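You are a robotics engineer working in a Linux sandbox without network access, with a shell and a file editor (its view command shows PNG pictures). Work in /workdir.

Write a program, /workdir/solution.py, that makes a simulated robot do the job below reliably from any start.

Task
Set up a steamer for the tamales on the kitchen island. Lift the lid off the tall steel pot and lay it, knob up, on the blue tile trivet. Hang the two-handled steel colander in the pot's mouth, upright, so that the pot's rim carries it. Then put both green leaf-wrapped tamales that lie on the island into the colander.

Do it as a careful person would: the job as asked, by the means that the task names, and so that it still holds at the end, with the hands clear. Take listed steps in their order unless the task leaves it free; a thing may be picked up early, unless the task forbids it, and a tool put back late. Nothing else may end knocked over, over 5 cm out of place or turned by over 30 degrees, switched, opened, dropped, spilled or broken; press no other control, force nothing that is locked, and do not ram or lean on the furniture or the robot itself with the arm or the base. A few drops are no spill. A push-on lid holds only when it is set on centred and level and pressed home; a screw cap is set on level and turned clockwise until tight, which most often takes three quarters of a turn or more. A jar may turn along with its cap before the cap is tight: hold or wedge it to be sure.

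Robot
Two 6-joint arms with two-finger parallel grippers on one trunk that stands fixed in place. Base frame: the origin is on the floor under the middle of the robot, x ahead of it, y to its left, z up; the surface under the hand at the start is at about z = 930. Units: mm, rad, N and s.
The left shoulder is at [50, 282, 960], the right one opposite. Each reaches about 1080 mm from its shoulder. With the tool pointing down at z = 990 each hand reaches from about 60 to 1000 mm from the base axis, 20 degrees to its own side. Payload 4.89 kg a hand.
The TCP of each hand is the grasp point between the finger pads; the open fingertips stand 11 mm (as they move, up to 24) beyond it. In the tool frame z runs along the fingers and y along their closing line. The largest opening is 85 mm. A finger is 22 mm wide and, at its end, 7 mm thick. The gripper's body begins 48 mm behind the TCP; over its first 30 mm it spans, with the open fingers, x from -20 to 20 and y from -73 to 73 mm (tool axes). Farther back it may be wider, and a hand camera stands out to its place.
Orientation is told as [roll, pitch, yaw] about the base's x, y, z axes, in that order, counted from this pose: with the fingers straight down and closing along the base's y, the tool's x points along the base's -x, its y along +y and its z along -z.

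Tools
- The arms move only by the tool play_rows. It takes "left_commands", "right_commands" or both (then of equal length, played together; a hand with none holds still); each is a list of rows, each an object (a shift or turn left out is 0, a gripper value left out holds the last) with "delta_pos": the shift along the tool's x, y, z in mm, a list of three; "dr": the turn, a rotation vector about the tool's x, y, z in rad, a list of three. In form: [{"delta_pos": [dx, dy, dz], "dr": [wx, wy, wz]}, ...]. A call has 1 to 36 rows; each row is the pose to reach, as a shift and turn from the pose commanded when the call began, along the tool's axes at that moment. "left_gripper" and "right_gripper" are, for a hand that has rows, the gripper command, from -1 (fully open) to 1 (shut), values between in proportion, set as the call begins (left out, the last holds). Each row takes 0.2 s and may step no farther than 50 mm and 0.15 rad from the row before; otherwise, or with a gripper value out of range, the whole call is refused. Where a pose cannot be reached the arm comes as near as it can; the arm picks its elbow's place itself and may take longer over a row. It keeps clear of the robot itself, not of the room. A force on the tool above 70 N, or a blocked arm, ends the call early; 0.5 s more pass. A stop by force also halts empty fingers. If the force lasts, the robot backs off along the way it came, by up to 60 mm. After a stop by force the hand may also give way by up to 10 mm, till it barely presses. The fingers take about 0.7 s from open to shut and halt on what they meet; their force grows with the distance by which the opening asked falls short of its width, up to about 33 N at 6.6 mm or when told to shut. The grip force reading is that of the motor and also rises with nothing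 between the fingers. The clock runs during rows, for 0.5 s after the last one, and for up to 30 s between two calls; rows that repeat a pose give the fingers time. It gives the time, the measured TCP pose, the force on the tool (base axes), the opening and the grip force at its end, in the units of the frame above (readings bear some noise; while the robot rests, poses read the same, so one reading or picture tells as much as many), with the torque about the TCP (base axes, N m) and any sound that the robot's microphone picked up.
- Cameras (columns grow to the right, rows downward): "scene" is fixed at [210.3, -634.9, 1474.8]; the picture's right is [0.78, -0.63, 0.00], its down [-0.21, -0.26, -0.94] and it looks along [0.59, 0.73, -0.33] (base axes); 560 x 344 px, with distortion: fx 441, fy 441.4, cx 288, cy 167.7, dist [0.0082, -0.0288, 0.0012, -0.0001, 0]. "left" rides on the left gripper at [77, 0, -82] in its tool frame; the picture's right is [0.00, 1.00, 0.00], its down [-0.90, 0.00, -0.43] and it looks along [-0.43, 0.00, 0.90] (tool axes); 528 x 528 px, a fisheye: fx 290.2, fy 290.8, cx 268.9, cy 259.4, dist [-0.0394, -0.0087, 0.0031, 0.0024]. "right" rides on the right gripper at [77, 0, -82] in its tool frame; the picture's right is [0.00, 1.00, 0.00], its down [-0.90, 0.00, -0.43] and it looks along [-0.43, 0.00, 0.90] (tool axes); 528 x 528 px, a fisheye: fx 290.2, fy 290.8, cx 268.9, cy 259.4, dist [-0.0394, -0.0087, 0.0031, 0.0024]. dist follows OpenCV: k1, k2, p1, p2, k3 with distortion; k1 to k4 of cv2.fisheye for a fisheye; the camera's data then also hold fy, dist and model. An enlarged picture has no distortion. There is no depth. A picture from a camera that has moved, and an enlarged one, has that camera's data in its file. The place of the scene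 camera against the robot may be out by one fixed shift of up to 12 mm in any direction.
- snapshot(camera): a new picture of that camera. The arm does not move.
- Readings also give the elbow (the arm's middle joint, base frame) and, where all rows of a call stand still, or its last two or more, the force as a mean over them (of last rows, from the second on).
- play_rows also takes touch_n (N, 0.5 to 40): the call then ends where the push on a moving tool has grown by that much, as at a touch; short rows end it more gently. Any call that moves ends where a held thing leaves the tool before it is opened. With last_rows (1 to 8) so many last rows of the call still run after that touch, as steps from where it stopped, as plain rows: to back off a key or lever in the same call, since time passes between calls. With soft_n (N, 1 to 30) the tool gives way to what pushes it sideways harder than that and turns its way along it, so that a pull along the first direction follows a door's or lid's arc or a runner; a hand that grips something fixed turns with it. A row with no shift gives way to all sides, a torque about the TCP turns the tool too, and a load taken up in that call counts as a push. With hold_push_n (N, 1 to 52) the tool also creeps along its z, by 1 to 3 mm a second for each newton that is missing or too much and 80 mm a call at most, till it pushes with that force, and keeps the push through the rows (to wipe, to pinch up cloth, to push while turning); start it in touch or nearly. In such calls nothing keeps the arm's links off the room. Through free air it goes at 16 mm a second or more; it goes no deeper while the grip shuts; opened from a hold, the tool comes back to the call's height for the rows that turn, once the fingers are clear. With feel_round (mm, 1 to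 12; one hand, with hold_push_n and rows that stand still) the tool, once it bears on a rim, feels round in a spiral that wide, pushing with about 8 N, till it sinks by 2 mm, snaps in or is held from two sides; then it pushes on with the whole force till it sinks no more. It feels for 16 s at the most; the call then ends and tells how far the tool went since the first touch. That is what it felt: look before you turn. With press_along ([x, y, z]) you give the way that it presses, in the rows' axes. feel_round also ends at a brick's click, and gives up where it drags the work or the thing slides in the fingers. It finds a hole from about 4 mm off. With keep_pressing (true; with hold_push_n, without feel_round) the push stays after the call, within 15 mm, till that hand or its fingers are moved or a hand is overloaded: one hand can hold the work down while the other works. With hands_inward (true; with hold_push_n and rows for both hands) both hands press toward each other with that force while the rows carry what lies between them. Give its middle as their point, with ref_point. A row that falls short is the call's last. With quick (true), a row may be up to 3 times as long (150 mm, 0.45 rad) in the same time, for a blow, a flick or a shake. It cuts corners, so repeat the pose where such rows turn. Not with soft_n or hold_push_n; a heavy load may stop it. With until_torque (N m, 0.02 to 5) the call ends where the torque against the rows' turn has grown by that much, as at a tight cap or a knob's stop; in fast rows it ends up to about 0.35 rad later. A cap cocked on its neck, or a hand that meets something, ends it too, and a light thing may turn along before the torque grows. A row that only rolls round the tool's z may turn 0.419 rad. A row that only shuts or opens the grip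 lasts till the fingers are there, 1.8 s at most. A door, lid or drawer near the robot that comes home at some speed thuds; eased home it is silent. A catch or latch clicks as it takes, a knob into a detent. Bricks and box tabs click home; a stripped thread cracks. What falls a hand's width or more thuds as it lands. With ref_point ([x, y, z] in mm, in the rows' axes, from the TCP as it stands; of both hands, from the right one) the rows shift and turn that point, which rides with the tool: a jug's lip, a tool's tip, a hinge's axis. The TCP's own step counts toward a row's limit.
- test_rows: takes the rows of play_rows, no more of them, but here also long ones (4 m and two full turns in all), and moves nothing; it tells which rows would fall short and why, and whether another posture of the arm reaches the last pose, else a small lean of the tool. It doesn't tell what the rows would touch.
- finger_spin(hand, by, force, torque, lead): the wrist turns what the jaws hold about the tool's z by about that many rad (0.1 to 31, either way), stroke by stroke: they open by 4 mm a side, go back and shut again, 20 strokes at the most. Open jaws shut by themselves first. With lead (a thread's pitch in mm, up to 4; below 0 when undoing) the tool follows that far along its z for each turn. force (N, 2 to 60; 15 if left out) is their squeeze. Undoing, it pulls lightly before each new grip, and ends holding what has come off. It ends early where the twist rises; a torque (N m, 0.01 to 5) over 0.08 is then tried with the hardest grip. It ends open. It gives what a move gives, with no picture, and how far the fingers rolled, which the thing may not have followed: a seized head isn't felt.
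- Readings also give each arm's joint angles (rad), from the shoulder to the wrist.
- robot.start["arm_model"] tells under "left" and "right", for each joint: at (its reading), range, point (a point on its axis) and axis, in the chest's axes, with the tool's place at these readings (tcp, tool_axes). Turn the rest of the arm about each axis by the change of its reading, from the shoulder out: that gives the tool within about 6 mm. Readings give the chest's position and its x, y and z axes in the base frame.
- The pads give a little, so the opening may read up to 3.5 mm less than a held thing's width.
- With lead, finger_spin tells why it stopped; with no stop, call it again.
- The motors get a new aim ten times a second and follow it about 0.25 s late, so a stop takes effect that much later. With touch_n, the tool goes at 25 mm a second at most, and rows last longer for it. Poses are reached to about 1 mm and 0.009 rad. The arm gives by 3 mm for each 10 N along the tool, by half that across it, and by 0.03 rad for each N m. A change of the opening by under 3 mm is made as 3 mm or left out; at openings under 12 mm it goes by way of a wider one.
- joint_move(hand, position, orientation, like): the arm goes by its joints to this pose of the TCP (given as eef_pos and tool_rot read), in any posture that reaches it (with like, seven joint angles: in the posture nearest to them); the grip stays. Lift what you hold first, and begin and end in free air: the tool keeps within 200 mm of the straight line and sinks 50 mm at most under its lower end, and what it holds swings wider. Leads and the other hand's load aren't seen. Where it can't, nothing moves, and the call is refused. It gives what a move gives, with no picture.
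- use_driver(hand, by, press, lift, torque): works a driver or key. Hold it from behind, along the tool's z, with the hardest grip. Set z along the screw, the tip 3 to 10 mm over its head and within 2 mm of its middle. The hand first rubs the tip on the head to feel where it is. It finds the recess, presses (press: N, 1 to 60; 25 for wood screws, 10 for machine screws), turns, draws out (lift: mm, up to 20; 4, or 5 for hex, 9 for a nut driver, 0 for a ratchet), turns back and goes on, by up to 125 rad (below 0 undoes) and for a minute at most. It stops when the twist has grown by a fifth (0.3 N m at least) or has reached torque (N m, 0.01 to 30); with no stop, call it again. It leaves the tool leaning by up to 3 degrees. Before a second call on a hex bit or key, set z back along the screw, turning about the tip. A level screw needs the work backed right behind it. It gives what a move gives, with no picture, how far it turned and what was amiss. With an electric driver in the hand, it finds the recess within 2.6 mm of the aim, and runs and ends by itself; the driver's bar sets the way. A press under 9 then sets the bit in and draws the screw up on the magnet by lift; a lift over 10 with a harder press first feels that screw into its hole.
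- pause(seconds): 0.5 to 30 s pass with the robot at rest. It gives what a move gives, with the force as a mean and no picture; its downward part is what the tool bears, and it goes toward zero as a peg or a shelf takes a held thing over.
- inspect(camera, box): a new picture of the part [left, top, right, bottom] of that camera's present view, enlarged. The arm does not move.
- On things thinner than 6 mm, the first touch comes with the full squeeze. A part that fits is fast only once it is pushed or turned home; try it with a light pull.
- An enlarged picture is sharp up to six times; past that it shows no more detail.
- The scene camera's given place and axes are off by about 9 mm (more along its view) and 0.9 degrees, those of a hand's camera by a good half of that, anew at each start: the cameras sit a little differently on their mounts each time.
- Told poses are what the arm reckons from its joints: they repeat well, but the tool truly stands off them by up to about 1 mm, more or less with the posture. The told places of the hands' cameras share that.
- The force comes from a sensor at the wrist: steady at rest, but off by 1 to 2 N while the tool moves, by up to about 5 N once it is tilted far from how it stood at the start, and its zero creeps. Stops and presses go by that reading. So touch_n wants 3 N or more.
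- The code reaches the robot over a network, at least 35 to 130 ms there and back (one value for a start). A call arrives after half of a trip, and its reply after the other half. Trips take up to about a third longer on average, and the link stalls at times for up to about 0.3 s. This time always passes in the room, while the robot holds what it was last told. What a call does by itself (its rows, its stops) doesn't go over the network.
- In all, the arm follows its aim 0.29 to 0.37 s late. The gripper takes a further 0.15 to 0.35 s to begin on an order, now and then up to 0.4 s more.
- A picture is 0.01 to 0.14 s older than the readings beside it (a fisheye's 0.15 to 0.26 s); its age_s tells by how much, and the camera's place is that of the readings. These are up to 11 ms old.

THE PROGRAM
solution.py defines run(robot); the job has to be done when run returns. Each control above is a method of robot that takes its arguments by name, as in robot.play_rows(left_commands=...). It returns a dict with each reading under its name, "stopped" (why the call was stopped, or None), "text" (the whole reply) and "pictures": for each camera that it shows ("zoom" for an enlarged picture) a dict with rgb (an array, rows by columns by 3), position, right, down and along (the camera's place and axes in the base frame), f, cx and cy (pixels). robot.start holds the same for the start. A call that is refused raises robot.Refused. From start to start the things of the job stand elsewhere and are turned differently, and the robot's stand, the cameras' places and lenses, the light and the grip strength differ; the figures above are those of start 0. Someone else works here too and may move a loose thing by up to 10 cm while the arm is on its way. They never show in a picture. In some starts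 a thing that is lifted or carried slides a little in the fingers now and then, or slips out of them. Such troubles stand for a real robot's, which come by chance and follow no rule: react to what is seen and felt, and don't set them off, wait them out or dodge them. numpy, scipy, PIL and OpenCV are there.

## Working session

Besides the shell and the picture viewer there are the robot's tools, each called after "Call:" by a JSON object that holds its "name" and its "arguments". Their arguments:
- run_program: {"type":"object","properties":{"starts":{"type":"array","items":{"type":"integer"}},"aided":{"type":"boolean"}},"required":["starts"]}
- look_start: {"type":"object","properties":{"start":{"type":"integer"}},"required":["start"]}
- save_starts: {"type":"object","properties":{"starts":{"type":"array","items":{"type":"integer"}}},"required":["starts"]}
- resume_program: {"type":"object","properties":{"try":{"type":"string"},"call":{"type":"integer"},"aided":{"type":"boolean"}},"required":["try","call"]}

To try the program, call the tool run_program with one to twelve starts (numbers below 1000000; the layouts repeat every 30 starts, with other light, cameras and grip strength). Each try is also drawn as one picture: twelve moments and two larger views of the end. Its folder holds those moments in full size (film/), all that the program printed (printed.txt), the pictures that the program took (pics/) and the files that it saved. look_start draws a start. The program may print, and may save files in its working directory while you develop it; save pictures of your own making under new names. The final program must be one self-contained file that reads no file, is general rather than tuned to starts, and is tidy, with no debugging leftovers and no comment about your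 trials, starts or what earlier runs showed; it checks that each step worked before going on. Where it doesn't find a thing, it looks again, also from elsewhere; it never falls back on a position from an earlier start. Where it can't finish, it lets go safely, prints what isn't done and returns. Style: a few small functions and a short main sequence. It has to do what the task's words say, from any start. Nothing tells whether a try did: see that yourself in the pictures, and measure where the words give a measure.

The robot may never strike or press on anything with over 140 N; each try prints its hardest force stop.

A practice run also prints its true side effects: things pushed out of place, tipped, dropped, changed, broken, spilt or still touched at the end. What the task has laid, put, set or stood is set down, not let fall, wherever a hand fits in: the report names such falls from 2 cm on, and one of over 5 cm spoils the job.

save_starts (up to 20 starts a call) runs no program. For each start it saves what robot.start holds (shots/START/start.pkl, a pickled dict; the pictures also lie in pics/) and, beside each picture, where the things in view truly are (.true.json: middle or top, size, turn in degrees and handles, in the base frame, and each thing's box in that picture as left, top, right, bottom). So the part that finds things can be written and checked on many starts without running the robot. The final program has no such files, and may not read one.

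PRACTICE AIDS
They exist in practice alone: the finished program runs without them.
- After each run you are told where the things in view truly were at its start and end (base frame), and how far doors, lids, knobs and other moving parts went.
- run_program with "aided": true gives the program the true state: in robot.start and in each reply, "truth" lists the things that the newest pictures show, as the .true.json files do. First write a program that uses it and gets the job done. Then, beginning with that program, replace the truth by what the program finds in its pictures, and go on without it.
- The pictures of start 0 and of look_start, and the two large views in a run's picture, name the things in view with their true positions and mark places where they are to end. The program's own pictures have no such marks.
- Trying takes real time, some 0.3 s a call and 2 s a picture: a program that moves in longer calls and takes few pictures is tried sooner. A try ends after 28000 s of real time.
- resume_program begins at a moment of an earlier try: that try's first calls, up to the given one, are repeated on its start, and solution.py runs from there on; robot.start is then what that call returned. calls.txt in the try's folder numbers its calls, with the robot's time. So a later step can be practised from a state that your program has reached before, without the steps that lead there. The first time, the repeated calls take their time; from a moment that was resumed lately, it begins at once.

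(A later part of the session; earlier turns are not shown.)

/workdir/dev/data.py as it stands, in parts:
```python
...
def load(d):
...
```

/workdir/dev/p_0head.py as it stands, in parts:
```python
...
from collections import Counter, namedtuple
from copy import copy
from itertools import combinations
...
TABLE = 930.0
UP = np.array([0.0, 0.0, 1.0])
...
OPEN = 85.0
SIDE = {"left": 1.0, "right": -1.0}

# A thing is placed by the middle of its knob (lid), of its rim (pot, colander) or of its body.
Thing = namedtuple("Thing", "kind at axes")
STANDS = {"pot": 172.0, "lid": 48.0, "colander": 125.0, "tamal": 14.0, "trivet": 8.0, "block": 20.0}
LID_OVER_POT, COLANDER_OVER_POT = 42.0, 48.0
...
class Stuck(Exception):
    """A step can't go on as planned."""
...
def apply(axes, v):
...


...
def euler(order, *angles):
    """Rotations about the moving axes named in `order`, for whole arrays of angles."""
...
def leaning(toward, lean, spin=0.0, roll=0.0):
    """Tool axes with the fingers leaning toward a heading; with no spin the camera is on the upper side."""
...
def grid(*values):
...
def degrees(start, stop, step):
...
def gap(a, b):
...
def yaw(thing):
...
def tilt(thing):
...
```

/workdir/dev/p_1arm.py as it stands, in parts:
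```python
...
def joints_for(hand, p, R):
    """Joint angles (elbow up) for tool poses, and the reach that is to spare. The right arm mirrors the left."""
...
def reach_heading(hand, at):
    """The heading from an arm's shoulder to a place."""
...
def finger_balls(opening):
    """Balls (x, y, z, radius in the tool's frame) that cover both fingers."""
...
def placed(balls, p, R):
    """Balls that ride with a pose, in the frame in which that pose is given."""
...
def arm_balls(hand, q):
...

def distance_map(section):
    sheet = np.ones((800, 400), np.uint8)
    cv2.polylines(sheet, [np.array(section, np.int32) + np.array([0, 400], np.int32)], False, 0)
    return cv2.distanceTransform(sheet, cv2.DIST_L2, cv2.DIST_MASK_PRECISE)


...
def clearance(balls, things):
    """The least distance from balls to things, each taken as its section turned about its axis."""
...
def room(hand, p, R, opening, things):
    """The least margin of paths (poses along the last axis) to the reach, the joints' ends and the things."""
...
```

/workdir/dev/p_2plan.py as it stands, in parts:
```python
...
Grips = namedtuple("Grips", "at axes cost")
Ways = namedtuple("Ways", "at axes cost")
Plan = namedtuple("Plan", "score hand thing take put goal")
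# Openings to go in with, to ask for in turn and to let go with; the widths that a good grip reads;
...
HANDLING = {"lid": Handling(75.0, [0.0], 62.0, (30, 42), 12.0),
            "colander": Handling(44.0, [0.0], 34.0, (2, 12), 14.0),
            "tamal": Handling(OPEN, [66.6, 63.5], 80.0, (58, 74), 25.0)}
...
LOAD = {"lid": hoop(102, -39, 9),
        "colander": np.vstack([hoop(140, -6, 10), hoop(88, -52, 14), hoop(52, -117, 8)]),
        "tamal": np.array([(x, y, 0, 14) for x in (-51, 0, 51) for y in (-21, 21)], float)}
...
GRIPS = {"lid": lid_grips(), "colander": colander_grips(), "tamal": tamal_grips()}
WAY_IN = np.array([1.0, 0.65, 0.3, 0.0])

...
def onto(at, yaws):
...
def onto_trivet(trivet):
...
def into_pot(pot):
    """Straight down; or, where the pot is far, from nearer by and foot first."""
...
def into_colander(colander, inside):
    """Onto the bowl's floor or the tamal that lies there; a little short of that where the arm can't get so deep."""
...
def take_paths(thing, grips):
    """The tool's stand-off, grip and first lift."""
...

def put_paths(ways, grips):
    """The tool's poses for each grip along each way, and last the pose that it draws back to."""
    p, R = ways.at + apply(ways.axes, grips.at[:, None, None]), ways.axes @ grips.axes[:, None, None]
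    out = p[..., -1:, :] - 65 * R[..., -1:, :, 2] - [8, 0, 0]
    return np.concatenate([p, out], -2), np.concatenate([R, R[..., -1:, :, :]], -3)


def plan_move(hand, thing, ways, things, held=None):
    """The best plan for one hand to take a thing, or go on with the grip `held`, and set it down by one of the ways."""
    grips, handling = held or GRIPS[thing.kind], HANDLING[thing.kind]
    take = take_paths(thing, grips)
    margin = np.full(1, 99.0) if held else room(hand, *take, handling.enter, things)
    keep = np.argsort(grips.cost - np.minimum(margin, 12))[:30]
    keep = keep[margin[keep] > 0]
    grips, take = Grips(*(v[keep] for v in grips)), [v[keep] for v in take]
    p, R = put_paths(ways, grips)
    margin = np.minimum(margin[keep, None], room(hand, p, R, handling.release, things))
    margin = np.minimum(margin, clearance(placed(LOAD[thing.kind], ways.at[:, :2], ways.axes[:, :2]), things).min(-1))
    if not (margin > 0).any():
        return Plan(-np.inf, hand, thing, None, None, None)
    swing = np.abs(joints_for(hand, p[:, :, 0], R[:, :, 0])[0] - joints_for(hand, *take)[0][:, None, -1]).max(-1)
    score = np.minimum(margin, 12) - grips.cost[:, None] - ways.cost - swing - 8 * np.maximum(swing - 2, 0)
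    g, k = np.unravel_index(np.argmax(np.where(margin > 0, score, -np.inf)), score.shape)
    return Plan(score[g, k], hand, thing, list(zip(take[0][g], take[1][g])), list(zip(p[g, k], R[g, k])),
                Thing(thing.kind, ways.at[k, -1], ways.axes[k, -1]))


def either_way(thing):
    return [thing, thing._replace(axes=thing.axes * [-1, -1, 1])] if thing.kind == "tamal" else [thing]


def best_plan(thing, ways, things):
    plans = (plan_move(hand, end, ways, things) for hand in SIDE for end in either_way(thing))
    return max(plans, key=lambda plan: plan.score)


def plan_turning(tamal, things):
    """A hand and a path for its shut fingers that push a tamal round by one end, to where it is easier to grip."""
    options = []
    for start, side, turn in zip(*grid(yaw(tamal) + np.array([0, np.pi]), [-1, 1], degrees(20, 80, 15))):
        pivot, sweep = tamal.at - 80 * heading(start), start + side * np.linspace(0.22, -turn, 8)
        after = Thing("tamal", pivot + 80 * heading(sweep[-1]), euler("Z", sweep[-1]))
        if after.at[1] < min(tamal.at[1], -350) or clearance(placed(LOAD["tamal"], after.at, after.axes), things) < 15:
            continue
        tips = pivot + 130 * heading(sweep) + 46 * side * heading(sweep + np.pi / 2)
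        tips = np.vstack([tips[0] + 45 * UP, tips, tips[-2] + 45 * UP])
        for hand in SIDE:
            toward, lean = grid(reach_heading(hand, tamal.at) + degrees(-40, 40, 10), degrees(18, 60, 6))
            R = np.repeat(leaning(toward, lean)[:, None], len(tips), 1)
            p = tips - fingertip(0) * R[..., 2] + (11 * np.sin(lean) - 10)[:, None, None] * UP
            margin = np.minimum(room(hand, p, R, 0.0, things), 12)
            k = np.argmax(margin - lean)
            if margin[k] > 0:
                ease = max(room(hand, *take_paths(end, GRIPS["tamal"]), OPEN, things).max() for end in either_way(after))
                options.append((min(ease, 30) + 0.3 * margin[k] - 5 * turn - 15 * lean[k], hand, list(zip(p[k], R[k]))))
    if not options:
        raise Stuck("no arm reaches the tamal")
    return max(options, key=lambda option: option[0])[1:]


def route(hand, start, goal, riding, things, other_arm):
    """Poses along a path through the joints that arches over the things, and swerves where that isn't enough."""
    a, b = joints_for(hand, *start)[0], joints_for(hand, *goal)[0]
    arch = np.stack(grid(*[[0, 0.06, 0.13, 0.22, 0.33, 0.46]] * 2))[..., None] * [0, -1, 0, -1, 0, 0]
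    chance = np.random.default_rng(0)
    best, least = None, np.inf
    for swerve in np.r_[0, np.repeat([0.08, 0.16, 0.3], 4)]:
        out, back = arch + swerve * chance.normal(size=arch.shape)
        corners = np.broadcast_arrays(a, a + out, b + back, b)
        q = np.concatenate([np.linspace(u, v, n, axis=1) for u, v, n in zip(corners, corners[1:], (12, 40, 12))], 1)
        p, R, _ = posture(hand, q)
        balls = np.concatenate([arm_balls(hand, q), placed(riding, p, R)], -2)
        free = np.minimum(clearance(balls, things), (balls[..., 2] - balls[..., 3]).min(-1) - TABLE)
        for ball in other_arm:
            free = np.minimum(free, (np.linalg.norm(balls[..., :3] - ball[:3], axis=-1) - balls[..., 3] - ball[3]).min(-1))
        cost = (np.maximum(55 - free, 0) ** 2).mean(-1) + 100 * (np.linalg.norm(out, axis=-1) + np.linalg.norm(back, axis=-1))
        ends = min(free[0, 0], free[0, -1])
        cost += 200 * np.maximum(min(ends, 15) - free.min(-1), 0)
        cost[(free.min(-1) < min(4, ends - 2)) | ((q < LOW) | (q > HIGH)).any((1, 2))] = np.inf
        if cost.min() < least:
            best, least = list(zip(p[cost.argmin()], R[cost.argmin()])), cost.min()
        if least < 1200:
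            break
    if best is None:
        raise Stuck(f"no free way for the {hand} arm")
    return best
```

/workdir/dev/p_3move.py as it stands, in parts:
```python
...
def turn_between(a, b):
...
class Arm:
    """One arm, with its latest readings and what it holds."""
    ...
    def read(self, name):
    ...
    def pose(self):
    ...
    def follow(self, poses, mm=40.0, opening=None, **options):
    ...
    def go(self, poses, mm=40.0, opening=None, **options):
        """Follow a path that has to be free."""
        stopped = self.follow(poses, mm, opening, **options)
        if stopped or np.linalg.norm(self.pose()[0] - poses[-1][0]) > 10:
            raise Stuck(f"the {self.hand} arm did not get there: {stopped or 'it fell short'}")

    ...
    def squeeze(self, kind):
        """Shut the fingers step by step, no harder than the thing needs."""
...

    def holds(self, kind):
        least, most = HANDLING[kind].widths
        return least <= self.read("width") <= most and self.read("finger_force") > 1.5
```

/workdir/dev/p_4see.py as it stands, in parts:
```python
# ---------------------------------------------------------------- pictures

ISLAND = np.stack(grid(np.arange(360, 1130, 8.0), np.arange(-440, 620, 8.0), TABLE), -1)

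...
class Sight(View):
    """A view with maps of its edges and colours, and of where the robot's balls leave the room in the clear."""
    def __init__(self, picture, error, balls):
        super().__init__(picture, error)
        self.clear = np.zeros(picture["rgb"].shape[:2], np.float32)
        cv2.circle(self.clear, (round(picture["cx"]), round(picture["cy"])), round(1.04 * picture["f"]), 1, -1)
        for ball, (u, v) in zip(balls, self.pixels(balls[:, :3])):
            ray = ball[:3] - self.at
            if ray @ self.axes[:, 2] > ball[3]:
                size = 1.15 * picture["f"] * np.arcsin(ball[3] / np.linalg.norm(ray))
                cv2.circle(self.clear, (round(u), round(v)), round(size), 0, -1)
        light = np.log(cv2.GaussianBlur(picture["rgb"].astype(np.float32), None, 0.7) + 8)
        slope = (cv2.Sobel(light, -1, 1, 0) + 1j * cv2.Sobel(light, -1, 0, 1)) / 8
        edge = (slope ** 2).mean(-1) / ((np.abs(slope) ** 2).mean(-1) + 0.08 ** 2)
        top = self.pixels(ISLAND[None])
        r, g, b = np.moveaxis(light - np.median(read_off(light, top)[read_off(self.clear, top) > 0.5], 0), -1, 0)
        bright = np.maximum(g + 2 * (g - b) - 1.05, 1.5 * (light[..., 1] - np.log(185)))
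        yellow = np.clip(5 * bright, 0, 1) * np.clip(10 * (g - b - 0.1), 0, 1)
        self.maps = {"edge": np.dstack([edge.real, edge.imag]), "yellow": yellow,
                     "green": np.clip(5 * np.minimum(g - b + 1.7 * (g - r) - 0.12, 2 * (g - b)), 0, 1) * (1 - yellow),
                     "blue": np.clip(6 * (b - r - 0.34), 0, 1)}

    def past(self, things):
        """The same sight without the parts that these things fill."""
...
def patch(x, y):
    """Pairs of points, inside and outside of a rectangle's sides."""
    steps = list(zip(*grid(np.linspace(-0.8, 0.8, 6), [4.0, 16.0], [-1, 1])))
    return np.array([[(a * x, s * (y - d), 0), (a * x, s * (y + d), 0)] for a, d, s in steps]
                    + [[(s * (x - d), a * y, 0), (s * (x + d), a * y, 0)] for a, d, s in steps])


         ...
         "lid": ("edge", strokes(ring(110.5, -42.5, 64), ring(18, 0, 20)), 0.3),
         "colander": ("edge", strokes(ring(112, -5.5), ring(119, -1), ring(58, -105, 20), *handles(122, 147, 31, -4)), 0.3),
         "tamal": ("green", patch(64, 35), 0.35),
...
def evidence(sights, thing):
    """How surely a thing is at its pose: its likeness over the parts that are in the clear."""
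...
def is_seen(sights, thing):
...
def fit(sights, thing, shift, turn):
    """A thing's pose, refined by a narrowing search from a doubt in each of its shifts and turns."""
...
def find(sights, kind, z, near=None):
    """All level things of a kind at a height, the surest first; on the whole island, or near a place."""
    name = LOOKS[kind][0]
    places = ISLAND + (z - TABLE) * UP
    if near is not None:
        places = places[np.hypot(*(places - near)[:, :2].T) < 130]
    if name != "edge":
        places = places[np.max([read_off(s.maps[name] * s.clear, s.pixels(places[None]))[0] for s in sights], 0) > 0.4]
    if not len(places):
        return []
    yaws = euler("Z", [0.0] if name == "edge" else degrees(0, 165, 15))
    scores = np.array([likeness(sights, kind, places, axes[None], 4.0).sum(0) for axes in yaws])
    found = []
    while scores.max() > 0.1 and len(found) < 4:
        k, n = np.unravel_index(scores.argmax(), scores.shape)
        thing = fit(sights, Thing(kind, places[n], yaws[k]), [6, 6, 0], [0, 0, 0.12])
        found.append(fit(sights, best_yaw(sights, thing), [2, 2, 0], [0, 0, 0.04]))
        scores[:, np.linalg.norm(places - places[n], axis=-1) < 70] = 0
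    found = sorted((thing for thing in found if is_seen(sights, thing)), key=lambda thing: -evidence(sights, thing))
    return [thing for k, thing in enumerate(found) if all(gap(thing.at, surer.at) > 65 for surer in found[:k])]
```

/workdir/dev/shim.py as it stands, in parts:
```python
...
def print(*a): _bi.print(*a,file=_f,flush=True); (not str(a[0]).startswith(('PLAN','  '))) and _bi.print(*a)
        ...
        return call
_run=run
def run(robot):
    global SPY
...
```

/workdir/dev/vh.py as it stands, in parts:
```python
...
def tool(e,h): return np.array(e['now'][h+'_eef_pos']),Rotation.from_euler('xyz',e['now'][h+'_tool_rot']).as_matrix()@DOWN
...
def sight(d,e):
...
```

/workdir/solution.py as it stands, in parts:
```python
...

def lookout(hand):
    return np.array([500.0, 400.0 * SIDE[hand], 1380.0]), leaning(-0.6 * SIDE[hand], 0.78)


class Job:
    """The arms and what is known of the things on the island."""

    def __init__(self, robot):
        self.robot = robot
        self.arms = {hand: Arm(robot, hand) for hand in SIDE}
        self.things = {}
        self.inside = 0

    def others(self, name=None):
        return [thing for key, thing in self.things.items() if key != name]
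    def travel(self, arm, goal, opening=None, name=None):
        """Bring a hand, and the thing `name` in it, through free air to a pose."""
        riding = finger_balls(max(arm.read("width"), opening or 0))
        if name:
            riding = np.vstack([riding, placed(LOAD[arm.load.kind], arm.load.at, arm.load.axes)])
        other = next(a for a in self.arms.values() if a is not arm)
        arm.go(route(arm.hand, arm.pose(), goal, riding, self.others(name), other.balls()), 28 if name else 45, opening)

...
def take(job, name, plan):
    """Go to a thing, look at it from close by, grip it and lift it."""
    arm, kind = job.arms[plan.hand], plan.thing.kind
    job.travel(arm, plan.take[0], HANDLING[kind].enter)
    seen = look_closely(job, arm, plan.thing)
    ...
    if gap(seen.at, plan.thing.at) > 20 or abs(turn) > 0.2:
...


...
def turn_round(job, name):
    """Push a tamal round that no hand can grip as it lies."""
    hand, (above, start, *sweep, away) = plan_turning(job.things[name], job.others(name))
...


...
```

View /workdir/pics/a.png

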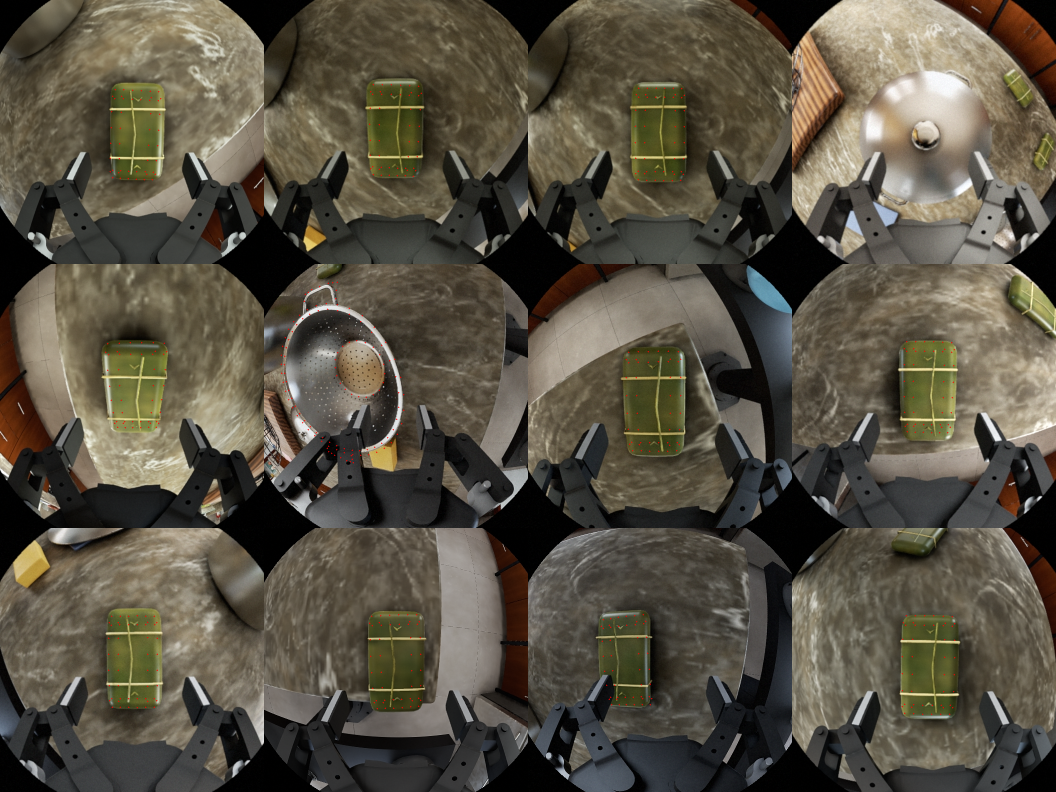

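```bash
cd /workdir && python3 - <<'E'
p=open('dev/p_4see.py').read()
p=p.replace('''    found = []
    while scores.max() > 0.1 and len(found) < 4:''','''    found, least = [], 0.4 * scores.max()
    while scores.max() > least and len(found) < 3:''').replace("0.08 ** 2","EDGE ** 2").replace("ISLAND = np","EDGE = 0.06\nISLAND = np")
p=p.replace("np.linspace(-0.8, 0.8, 6), [4.0, 16.0], [-1, 1]","np.linspace(-0.8, 0.8, 5), [1.5, 6.0, 16.0], [-1, 1]")
open('dev/p_4see.py','w').write(p)

p=open('dev/p_1arm.py').read()
p=p.replace('''def distance_map(''','''def lookout(hand):
    """Where a hand waits, out of the other's way and with the island in view."""
    return np.array([480.0, 400.0 * SIDE[hand], 1400.0]), leaning(-0.6 * SIDE[hand], 0.95)


def apart(balls, others):
    """How far balls keep outside of the distance at which the robot stops for its own other arm."""
    least = np.full(balls.shape[:-2], np.inf)
    for other in others:
        least = np.minimum(least, (np.linalg.norm(balls[..., :3] - other[:3], axis=-1) - balls[..., 3] - other[3]).min(-1))
    return least - 42


def distance_map(''')
open('dev/p_1arm.py','w').write(p)

p=open('dev/p_0head.py').read()
p=p.replace('''SIDE = {"left": 1.0, "right": -1.0}
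''','''SIDE = {"left": 1.0, "right": -1.0}
OTHER = {"left": "right", "right": "left"}
''')
open('dev/p_0head.py','w').write(p)

p=open('dev/p_2plan.py').read()
a=p.index('def plan_move('); b=p.index('def either_way')
p=p[:a]+'''def plan_move(hand, thing, ways, things, held=None):
    """The best plan for one hand to take a thing, or go on with the grip `held`, and set it down by one of the ways."""
    grips, handling = held or GRIPS[thing.kind], HANDLING[thing.kind]
    take = take_paths(thing, grips)
    joints = joints_for(hand, *take)[0]
    waiting = arm_balls(OTHER[hand], joints_for(OTHER[hand], *lookout(OTHER[hand]))[0])
    free = np.minimum(room(hand, *take, handling.enter, things), apart(arm_balls(hand, joints), waiting).min(-1))
    free = np.full(1, ENOUGH) if held else np.minimum(free, ENOUGH)
    keep = np.argsort(grips.cost - free)[:30]
    keep = keep[free[keep] > 0]
    grips, plan = Grips(*(v[keep] for v in grips)), Plan(-np.inf, hand, thing, None, None)
    for some in np.array_split(np.argsort(ways.cost), len(ways.cost) // 150 + 1):
        at, axes, cost = (v[some] for v in ways)
        if not len(keep) or plan.score > (free[keep] - grips.cost).max() - cost[0] - 1:
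            break
        p, R = put_paths(at, axes, grips)
        margin = np.minimum(free[keep, None], room(hand, p, R, handling.release, things))
        margin = np.minimum(margin, clearance(placed(LOAD[thing.kind], at[:, :2], axes[:, :2]), things).min(-1))
        swing = np.abs(joints_for(hand, p[:, :, 0], R[:, :, 0])[0] - joints[keep, None, -1]).max(-1)
        score = margin - grips.cost[:, None] - cost - swing - 8 * np.maximum(swing - (0 if held else 2), 0)
        score[margin <= 0] = -np.inf
        g, k = np.unravel_index(score.argmax(), score.shape)
        if score[g, k] > plan.score:
            plan = Plan(score[g, k], hand, thing, list(zip(take[0][keep[g]], take[1][keep[g]])), list(zip(p[g, k], R[g, k])))
    return plan


'''+p[b:]
p=p.replace('"score hand thing take put goal"','"score hand thing take put"')
p=p.replace('''def put_paths(ways, grips):''','''def put_paths(at, axes, grips):''').replace('''p, R = ways.at + apply(ways.axes, grips.at[:, None, None]), ways.axes @ grips.axes[:, None, None]''','''p, R = at + apply(axes, grips.at[:, None, None]), axes @ grips.axes[:, None, None]''')
p=p.replace('''def best_plan(thing, ways, things):
    plans = (plan_move(hand, end, ways, things) for hand in SIDE for end in either_way(thing))
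    return max(plans, key=lambda plan: plan.score)
''','''def best_plan(thing, ways, things, setbacks):
    """The best plan of either hand; a hand that has had setbacks counts for less."""
    plans = (plan_move(hand, end, ways, things) for hand in SIDE for end in either_way(thing))
    return max(plans, key=lambda plan: plan.score - 5 * setbacks[plan.hand] ** 2)
''')
p=p.replace('''        for ball in other_arm:
            free = np.minimum(free, (np.linalg.norm(balls[..., :3] - ball[:3], axis=-1) - balls[..., 3] - ball[3]).min(-1))
''','''        free = np.minimum(free, apart(balls, other_arm))
''').replace("min(tamal.at[1], -350)","min(tamal.at[1], -230)").replace("R, 0.0, things), 12)","R, 0.0, things), ENOUGH)")
p=p.replace('''WAY_IN = ''','''ENOUGH = 12.0
WAY_IN = ''')
open('dev/p_2plan.py','w').write(p)
E
cat > dev/p_5job.py <<'E'
# ---------------------------------------------------------------- keeping track of things

class Job:
    """The arms, their cameras and what is known of the things on the island."""

    def __init__(self, robot):
        self.robot = robot
        self.arms = {hand: Arm(robot, hand) for hand in SIDE}
        self.errors = {hand: np.zeros(6) for hand in SIDE}
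        self.things, self.laid_in, self.setbacks = {}, 0, Counter()

    def others(self, name=None):
        return [thing for key, thing in self.things.items() if key != name]

    def travel(self, arm, goal, opening=None, name=None):
        """Bring a hand, and the thing `name` in it, through free air to a pose."""
        riding = finger_balls(max(arm.read("width"), opening or 0))
        if name:
            riding = np.vstack([riding, placed(LOAD[arm.load.kind], arm.load.at, arm.load.axes)])
        path = route(arm.hand, arm.pose(), goal, riding, self.others(name), self.arms[OTHER[arm.hand]].balls())
        arm.go(path, 28 if name else 45, opening)

    def park(self, arm):
        if np.linalg.norm(arm.pose()[0] - lookout(arm.hand)[0]) > 10:
            self.travel(arm, lookout(arm.hand), OPEN)

    def snap(self, hand):
        """A hand camera's picture, once the arm is at rest."""
        self.arms[hand].readings = self.robot.pause(seconds=0.5)
        return self.robot.snapshot(camera=hand)["pictures"][hand]

    def look(self, *hands):
        balls = np.vstack([arm.balls() for arm in self.arms.values()])
        return [Sight(self.snap(hand), self.errors[hand], balls) for hand in hands]


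def standing(kind):
    return TABLE + STANDS[kind]


def keep_or_find(sights, kind, known, heights):
    """A thing at about its known pose if it is seen there, else at the first of the heights at which it is found."""
    if known:
        known = fit(sights, known, 4, [0.04, 0.04, 0.02])
    found = [known] if known and is_seen(sights, known) else []
    for z in heights:
        found = found or find(sights, kind, z)
    return found[0] if found else None


def settle(sights, known, found):
    """Of a known pose and a newly found one, the known one stays unless the pictures clearly speak for the other."""
    return found if found and (not known or evidence(sights, found) > evidence(sights, known) + 0.2) else known


def recognise(job, sights):
    """Bring what is known of the things up to date; tells whether all of them are accounted for."""
    old, new, rim = job.things, {}, standing("pot")
    new["colander"] = keep_or_find(sights, "colander", old.get("colander"), [standing("colander"), rim + COLANDER_OVER_POT])
    heights = [standing("lid") + 4, rim + LID_OVER_POT]
    new["lid"] = keep_or_find(sights, "lid", old.get("lid"), heights if "pot" in old else heights[1:])
    covers = [thing for thing in new.values() if thing and thing.at[2] > rim]
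    if covers:
        new["pot"] = Thing("pot", covers[0].at - (covers[0].at[2] - rim) * covers[0].axes[:, 2], np.eye(3))
    else:
        new["pot"] = next(iter(find(sights, "pot", rim, old["pot"].at if "pot" in old else None)), None)
    sights = [sight.past([thing for thing in new.values() if thing]) for sight in sights]
    for kind in ("trivet", "block"):
        new[kind] = settle(sights, old.get(kind), next(iter(find(sights, kind, standing(kind))), None))
    tamales = find(sights, "tamal", standing("tamal"))[:2]
    for k, tamal in enumerate(sorted(tamales, key=lambda thing: thing.at[0])):
        known = [thing for thing in old.values() if thing.kind == "tamal" and gap(thing.at, tamal.at) < 40]
        new[f"tamal {k}"] = settle(sights, next(iter(known), None), tamal)
    job.things = {**{name: thing for name, thing in old.items() if thing.kind != "tamal"},
                  **{name: thing for name, thing in new.items() if thing}}
    job.laid_in = min(job.laid_in, 2 - len(tamales))
    return all(new[kind] for kind in ("pot", "lid", "colander", "trivet")) and len(tamales) + job.laid_in == 2


def survey(job):
    """Look over the island from the lookouts, and from elsewhere while something is missing."""
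    for arm in job.arms.values():
        job.park(arm)
    sights = job.look(*SIDE)
    for x, hand in [(x, hand) for x in (720.0, 480.0) for hand in ("right", "left")]:
        if recognise(job, sights):
            return
        job.travel(job.arms[hand], (np.array([x, 180 * SIDE[hand], 1380]), leaning(-0.3 * SIDE[hand], x / 900)))
        sights += job.look(hand)
        job.park(job.arms[hand])
    recognise(job, sights)


def get_bearings(job):
    """Calibrate both hand cameras on the way to the lookouts."""
    for hand, arm in job.arms.items():
        job.travel(arm, (np.array([520.0, 260 * SIDE[hand], 1290]), leaning(0, 0, SIDE[hand] * np.pi / 2)))
        pictures = [job.robot.start["pictures"][hand], job.snap(hand)]
        job.park(arm)
        job.errors[hand] = calibrate(pictures + [job.snap(hand)])


# ---------------------------------------------------------------- the steps

Step = namedtuple("Step", "words name target ways")


def look_closely(job, arm, name, expected, slack):
    """A thing's pose from a hand's camera close by; it has to lie within `slack` of where it is expected."""
    sights, kind = job.look(arm.hand), expected.kind
    found = [fit(sights, expected, [3, 3, 0], [0, 0, 0.04])] + find(sights, kind, expected.at[2], expected.at)
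    found = [thing for thing in found if is_seen(sights, thing)]
    if not found:
        raise Stuck(f"The {kind} is not to be seen where it was")
    seen = job.things[name] = max(found, key=lambda thing: evidence(sights, thing) - 0.002 * gap(thing.at, expected.at))
    turn = (yaw(seen) - yaw(expected) + np.pi / 2) % np.pi - np.pi / 2 if kind == "tamal" else 0.0
    if gap(seen.at, expected.at) + 100 * abs(turn) > slack:
        raise Stuck(f"The {kind} is not where it was")
    return Thing(kind, seen.at, euler("Z", turn) @ expected.axes)


def take(job, name, plan):
    """Go to a thing, look at it from close by, grip it and lift it."""
    arm, kind = job.arms[plan.hand], plan.thing.kind
    job.travel(arm, plan.take[0], HANDLING[kind].enter)
    seen = look_closely(job, arm, name, plan.thing, 30)
    spin = seen.axes @ plan.thing.axes.T
    off, grip, lifted = ((seen.at + spin @ (p - plan.thing.at), spin @ R) for p, R in plan.take)
    arm.go([off, (grip[0] + 0.6 * (off[0] - grip[0]), grip[1])], 15)
    arm.go([grip], 5, touch_n=6)
    look_closely(job, arm, name, seen, 15)
    arm.squeeze(kind)
    if not arm.holds(kind):
        raise Stuck(f"The grip on the {kind} reads {arm.read('width')} mm")
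    arm.take_over(seen)
    arm.go([lifted], 8)
    arm.squeeze(kind)


def look_at_load(job, arm, target):
    """Check with both cameras how the thing sits in the hand, and where the thing `target` stands that is to bear it."""
    sights = job.look(*SIDE)
    held = fit(sights, arm.carried(), 4, 0.06)
    if not arm.holds(held.kind):
        raise Stuck(f"The {held.kind} has slipped out")
    if is_seen(sights, held):
        arm.take_over(held)
    if target:
        sights, known = [sight.past([arm.carried()]) for sight in sights], job.things[target]
        near = known if target == "trivet" else fit(sights, known, [3, 3, 0], 0)
        job.things[target] = settle(sights, near, next(iter(find(sights, target, known.at[2], known.at)), None))


def put(job, arm, step, above):
    """Carry the held thing to a pose above its place, check on both from there, and set it down."""
    handling = HANDLING[arm.load.kind]
    for _ in range(4):
        job.travel(arm, above, name=step.name)
        look_at_load(job, arm, step.target)
        plan = plan_move(arm.hand, arm.carried(), step.ways(), job.others(step.name), arm.grip_on_load())
        if plan.put is None:
            break
        above, *way, (p, R), out = plan.put
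        if np.linalg.norm(above[0] - arm.pose()[0]) < 40 and np.linalg.norm(turn_between(arm.pose()[1], above[1])) < 0.35:
            arm.go([above], 15)
            arm.follow(way + [(p - 5 * UP, R)], 5, touch_n=5)
            if arm.pose()[0][2] < p[2] + handling.short:
                job.things[step.name] = arm.carried()
                arm.release()
                return arm.go([out], 12)
            arm.go([above], 10)
    raise Stuck(f"The {arm.load.kind} does not go down there")


def let_go(job, arm, name):
    """After trouble, put back what the hand still holds, open it and draw it back."""
    if arm.load and arm.holds(arm.load.kind):
        origin = job.things[name]
        back = Step("", name, None, lambda: onto(origin.at, yaw(origin) + degrees(-30, 30, 10)))
        plan = plan_move(arm.hand, arm.carried(), back.ways(), job.others(name), arm.grip_on_load())
        with suppress(Stuck):
            if plan.put:
                return put(job, arm, back, plan.put[0])
    p, R = arm.pose()
    if arm.load and arm.holds(arm.load.kind):
        arm.follow([(p - (arm.carried().at[2] - standing(arm.load.kind)) * UP, R)], 5, touch_n=5)
    if arm.load and arm.load.kind != "tamal":
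        del job.things[name]
    arm.release()
    arm.follow([(arm.pose()[0] - 60 * R[..., 2], R)], 12)


def turn_round(job, name):
    """Push a tamal round that no hand can grip as it lies."""
    hand, (above, start, *sweep, away) = plan_turning(job.things[name], job.others(name))
    arm = job.arms[hand]
    job.travel(arm, above, 0.0)
    stopped = arm.follow([start], 5, touch_n=5) or arm.follow(sweep, 5, touch_n=8)
    p, R = arm.pose()
    arm.go([(p + 45 * UP, R) if stopped else away], 10)


def stopover(job, step, score):
    """A step and its plan to a bare spot from which an arm gets the thing to its goal with a better score, or None."""
    thing, others = job.things[step.name], job.others(step.name)
    spots = np.stack(grid(np.arange(540, 720, 20.0), np.arange(-160, 240, 20.0), TABLE + 20, 0.0), -1)
    spot = spots[np.argmax(np.minimum(clearance(spots[:, None], others), 170) - 0.1 * np.hypot(*(spots[:, :2] - [600, 0]).T))]
    spot = np.r_[spot[:2], standing(thing.kind)]
    onward = max((plan_move(hand, Thing(thing.kind, spot, euler("Z", reach_heading(hand, spot))), step.ways(), others)
                  for hand in SIDE), key=lambda plan: plan.score)
    if onward.score > score + 8 and gap(spot, thing.at) > 40:
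        turns = degrees(0, 350, 10)
        ways = onto(spot, yaw(onward.thing) + turns)._replace(cost=30 * np.abs(np.sin(turns)))
        plan = best_plan(thing, ways, others, job.setbacks)
        if plan.put:
            return Step("", step.name, None, lambda: ways), plan
    return None


def attempt(job, step):
    """Try a step, or one that leads up to it; after trouble the hand is left empty."""
    thing = job.things[step.name]
    plan = best_plan(thing, step.ways(), job.others(step.name), job.setbacks)
    step, plan = (plan.score < 0 and stopover(job, step, plan.score)) or (step, plan)
    if not plan.put and thing.kind == "tamal":
        return turn_round(job, step.name)
    if not plan.put:
        raise Stuck(f"No arm can bring the {thing.kind} there")
    arm = job.arms[plan.hand]
    try:
        take(job, step.name, plan)
        put(job, arm, step, plan.put[0])
        job.laid_in += step.target == "colander"
        job.setbacks.clear()
    except Stuck as trouble:
        print(f"{trouble}; looking again.")
        job.setbacks[arm.hand] += 1
        let_go(job, arm, step.name)


def rests_on(job, name, base, height, most_tilt):
    thing, base = job.things.get(name), job.things.get(base)
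    return thing and base and np.linalg.norm(thing.at - base.at - height * UP) < 20 and tilt(thing) < most_tilt


def steps_left(job):
    """What is still to do, in its order."""
    steps, loose = [], [name for name in job.things if job.things[name].kind == "tamal"]
    if not rests_on(job, "lid", "trivet", STANDS["lid"], 0.15):
        steps.append(Step("lay the lid on the trivet", "lid", "trivet", lambda: onto_trivet(job.things["trivet"])))
    if not rests_on(job, "colander", "pot", COLANDER_OVER_POT, 0.14):
        steps.append(Step("hang the colander in the pot", "colander", "pot", lambda: into_pot(job.things["pot"])))
    return steps + [Step("put a tamal into the colander", f"tamal {k}", "colander",
                         lambda: into_colander(job.things["colander"], 2 - len(loose))) for k in range(2 - job.laid_in)]


def run(robot):
    job = Job(robot)
    try:
        get_bearings(job)
        survey(job)
        for _ in range(14):
            steps = steps_left(job)
            if not steps or not {steps[0].name, steps[0].target} <= set(job.things):
                break
            attempt(job, steps[0])
            survey(job)
    except (Stuck, robot.Refused) as trouble:
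        print(trouble)
    for step in steps_left(job):
        print("Not done:", step.words)
E
python3 - <<'E'
p=open('/workdir/dev/p_3move.py').read()
p=p.replace('''    def holds(''','''    def release(self):
        self.grip(HANDLING[self.load.kind].release if self.load else max(self.asked, 44))
        self.load = None

    def take_over(self, thing):
        """Note that a thing with this pose rides with the tool."""
        p, R = self.pose()
        self.load = Thing(thing.kind, (thing.at - p) @ R, R.T @ thing.axes)

    def carried(self):
        p, R = self.pose()
        return Thing(self.load.kind, p + R @ self.load.at, R @ self.load.axes)

    def grip_on_load(self):
        return Grips(-(self.load.at @ self.load.axes)[None], self.load.axes.T[None], np.zeros(1))

    def holds(''')
p=p.replace('''    def release(self):
        self.grip(HANDLING[self.load.kind].release if self.load else max(self.asked, 44))
''','''    def release(self, kind):
        self.grip(max(self.asked, HANDLING[kind].release))
''').replace('f"the {self.hand} arm did','f"The {self.hand} arm did')
open('/workdir/dev/p_3move.py','w').write(p)
p=open('/workdir/dev/p_5job.py').read()
p=p.replace('''                arm.release()
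                return''','''                arm.release(arm.load.kind)
                return''').replace('''    if arm.load and arm.load.kind != "tamal":
        del job.things[name]
    arm.release()
''','''    kind = job.things[name].kind
    if arm.load:
        del job.things[name]
    arm.release(kind)
''')
open('/workdir/dev/p_5job.py','w').write(p)
p=open('/workdir/dev/p_0head.py').read()
p=p.replace('from copy import','from contextlib import suppress\nfrom copy import')
open('/workdir/dev/p_0head.py','w').write(p)
p=open('/workdir/dev/shim.py').read()
p=p.replace('''_run=run
''','''def _tagged(f,tag):
    def g(*a,**k):
        SPY.tag=tag(*a); return f(*a,**k)
    return g
survey=_tagged(survey,lambda *a:'survey'); get_bearings=_tagged(get_bearings,lambda *a:'cal')
look_closely=_tagged(look_closely,lambda *a:('close ' if a[4]>20 else 'at ')+a[3].kind); look_at_load=_tagged(look_at_load,lambda *a:'load '+a[1].load.kind)
def _err(t):
    k={'stock pot':('pot',86),'stock pot lid':('lid',21),'colander':('colander',62.5),'tile trivet':('trivet',4),'leaf-wrapped tamal':('tamal',0),'block of cheese':('block',0)}
    C=[np.array(x['centre'])+k[x['name']][1]*t.axes[:,2] for x in _recent() if k.get(x['name'],(0,))[0]==t.kind]
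    return f"{t.kind}{np.round(t.at).astype(int).tolist()} t{np.degrees(tilt(t)):.0f} "+(f"e{np.round(min((t.at-c for c in C),key=np.linalg.norm)).astype(int).tolist()}" if C else '')
def _recent(): return [t for c in SPY.calls[-4:] for t in c['truth'] or []][::-1]
def _after(f,show):
    def g(*a,**k):
        r=f(*a,**k); print(f'  [{SPY.n}]',show(r,*a)); return r
    return g
recognise=_after(recognise,lambda r,job,S:f'SURVEY {bool(r)} in={job.laid_in} '+' | '.join(_err(t)+f' {evidence(S,t):.2f}' for t in job.things.values()))
look_closely=_after(look_closely,lambda r,*a:'CLOSE '+_err(r))
look_at_load=_after(look_at_load,lambda r,job,arm,t:'LOAD '+_err(arm.carried())+(' -> '+_err(job.things[t]) if t else ''))
best_plan=_after(best_plan,lambda r,*a:f'PLAN {r.thing.kind} {r.hand} {r.score:.1f} {r.put and r.put[-2][0].round()}')
calibrate=_after(calibrate,lambda r,*a:f'CAL {r[:3].round(1)} {np.degrees(r[3:]).round(2)}')
_run=run
''')
open('/workdir/dev/shim.py','w').write(p)
E
cd /workdir && ./build.sh dev && echo built
```

```text
built
```

Call:
{"name": "run_program", "arguments": {"starts": [2,45,8], "aided": true}}

```text
start 2: the program ran to its end; ended at 456 s after 196 calls; force stops 0; side effects: none; picture: runs/012_start2/film.png
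truly, at the start (base frame, mm): stock pot lid middle [878.0, -12.0, 1123.0], turned 108.0 degrees; tile trivet middle [806.0, 311.0, 934.0], turned 115.0 degrees; colander middle [516.0, 24.0, 992.0], turned 13.0 degrees; stock pot middle [878.0, -12.0, 1016.0], turned 108.0 degrees; leaf-wrapped tamal middle [546.0, -298.0, 944.0], turned 100.0 degrees; leaf-wrapped tamal middle [788.0, -363.0, 944.0], turned -5.0 degrees; block of cheese middle [530.0, 294.0, 950.0]
truly, at the end (base frame, mm): stock pot lid middle [878.0, -12.0, 1123.0], turned 108.0 degrees; tile trivet middle [806.0, 311.0, 934.0], turned 115.0 degrees; colander middle [516.0, 24.0, 992.0], turned 13.0 degrees; stock pot middle [878.0, -12.0, 1016.0], turned 108.0 degrees; leaf-wrapped tamal middle [546.0, -298.0, 944.0], turned 100.0 degrees; leaf-wrapped tamal middle [788.0, -363.0, 944.0], turned -5.0 degrees
The lid is not to be seen where it was; looking again.
The lid is not to be seen where it was; looking again.
The lid is not to be seen where it was; looking again.
The lid is not to be seen where it was; looking again.
The lid is not to be seen where it was; looking again.
The lid is not to be seen where it was; looking again.
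The lid is not to be seen where it was; looking again.
The lid is not to be seen where it was; looking again.
The lid is not to be seen where it was; looking again.
The lid is not to be seen where it was; looking again.
The lid is not to be seen where it was; looking again.
The lid is not to be seen where it was; looking again.
The lid is not to be seen where it was; looking again.
The lid is not to be seen where it was; looking again.
Not done: lay the lid on the trivet
Not done: hang the colander in the pot
Not done: put a tamal into the colander
Not done: put a tamal into the colander

start 45: the program ran to its end; ended at 188 s after 95 calls; force stops 0; side effects: tamal was dropped, not set down; leaf-wrapped tamal was let fall 25 cm into its place; picture: runs/012_start45/film.png
truly, at the start (base frame, mm): stock pot lid middle [965.0, 15.0, 1123.0], turned -8.0 degrees; tile trivet middle [677.0, 239.0, 934.0], turned 83.0 degrees; colander middle [490.0, -27.0, 992.0], turned -92.0 degrees; stock pot middle [965.0, 15.0, 1016.0], turned -8.0 degrees; leaf-wrapped tamal middle [430.0, -347.0, 944.0], turned 3.0 degrees; leaf-wrapped tamal middle [992.0, -348.0, 944.0], turned -125.0 degrees; block of cheese middle [530.0, 237.0, 950.0]
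truly, at the end (base frame, mm): 
The tamal does not go down there; looking again.
no arm reaches the tamal
Not done: put a tamal into the colander
Not done: put a tamal into the colander

start 8: the program ran to its end; ended at 292 s after 165 calls; force stops 0; side effects: none; picture: runs/012_start8/film.png
truly, at the start (base frame, mm): stock pot lid middle [885.0, -6.0, 1123.0], turned 10.0 degrees; tile trivet middle [699.0, 318.0, 934.0], turned 4.0 degrees; colander middle [488.0, -37.0, 992.0], turned -88.0 degrees; stock pot middle [885.0, -6.0, 1016.0], turned 10.0 degrees; leaf-wrapped tamal middle [748.0, -312.0, 944.0], turned -96.0 degrees; leaf-wrapped tamal middle [1038.0, -225.0, 944.0], turned 154.0 degrees; block of cheese middle [530.0, 286.0, 950.0]
truly, at the end (base frame, mm): stock pot lid middle [700.0, 317.0, 965.0], turned 5.0 degrees; tile trivet middle [699.0, 318.0, 934.0], turned 4.0 degrees; colander middle [885.0, -5.0, 1087.0], turned -20.0 degrees; stock pot middle [885.0, -6.0, 1016.0], turned 10.0 degrees; leaf-wrapped tamal middle [894.0, 3.0, 1078.0], turned -137.0 degrees; leaf-wrapped tamal middle [885.0, -10.0, 1103.0], turned 31.0 degrees
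The lid is not to be seen where it was; looking again.
```

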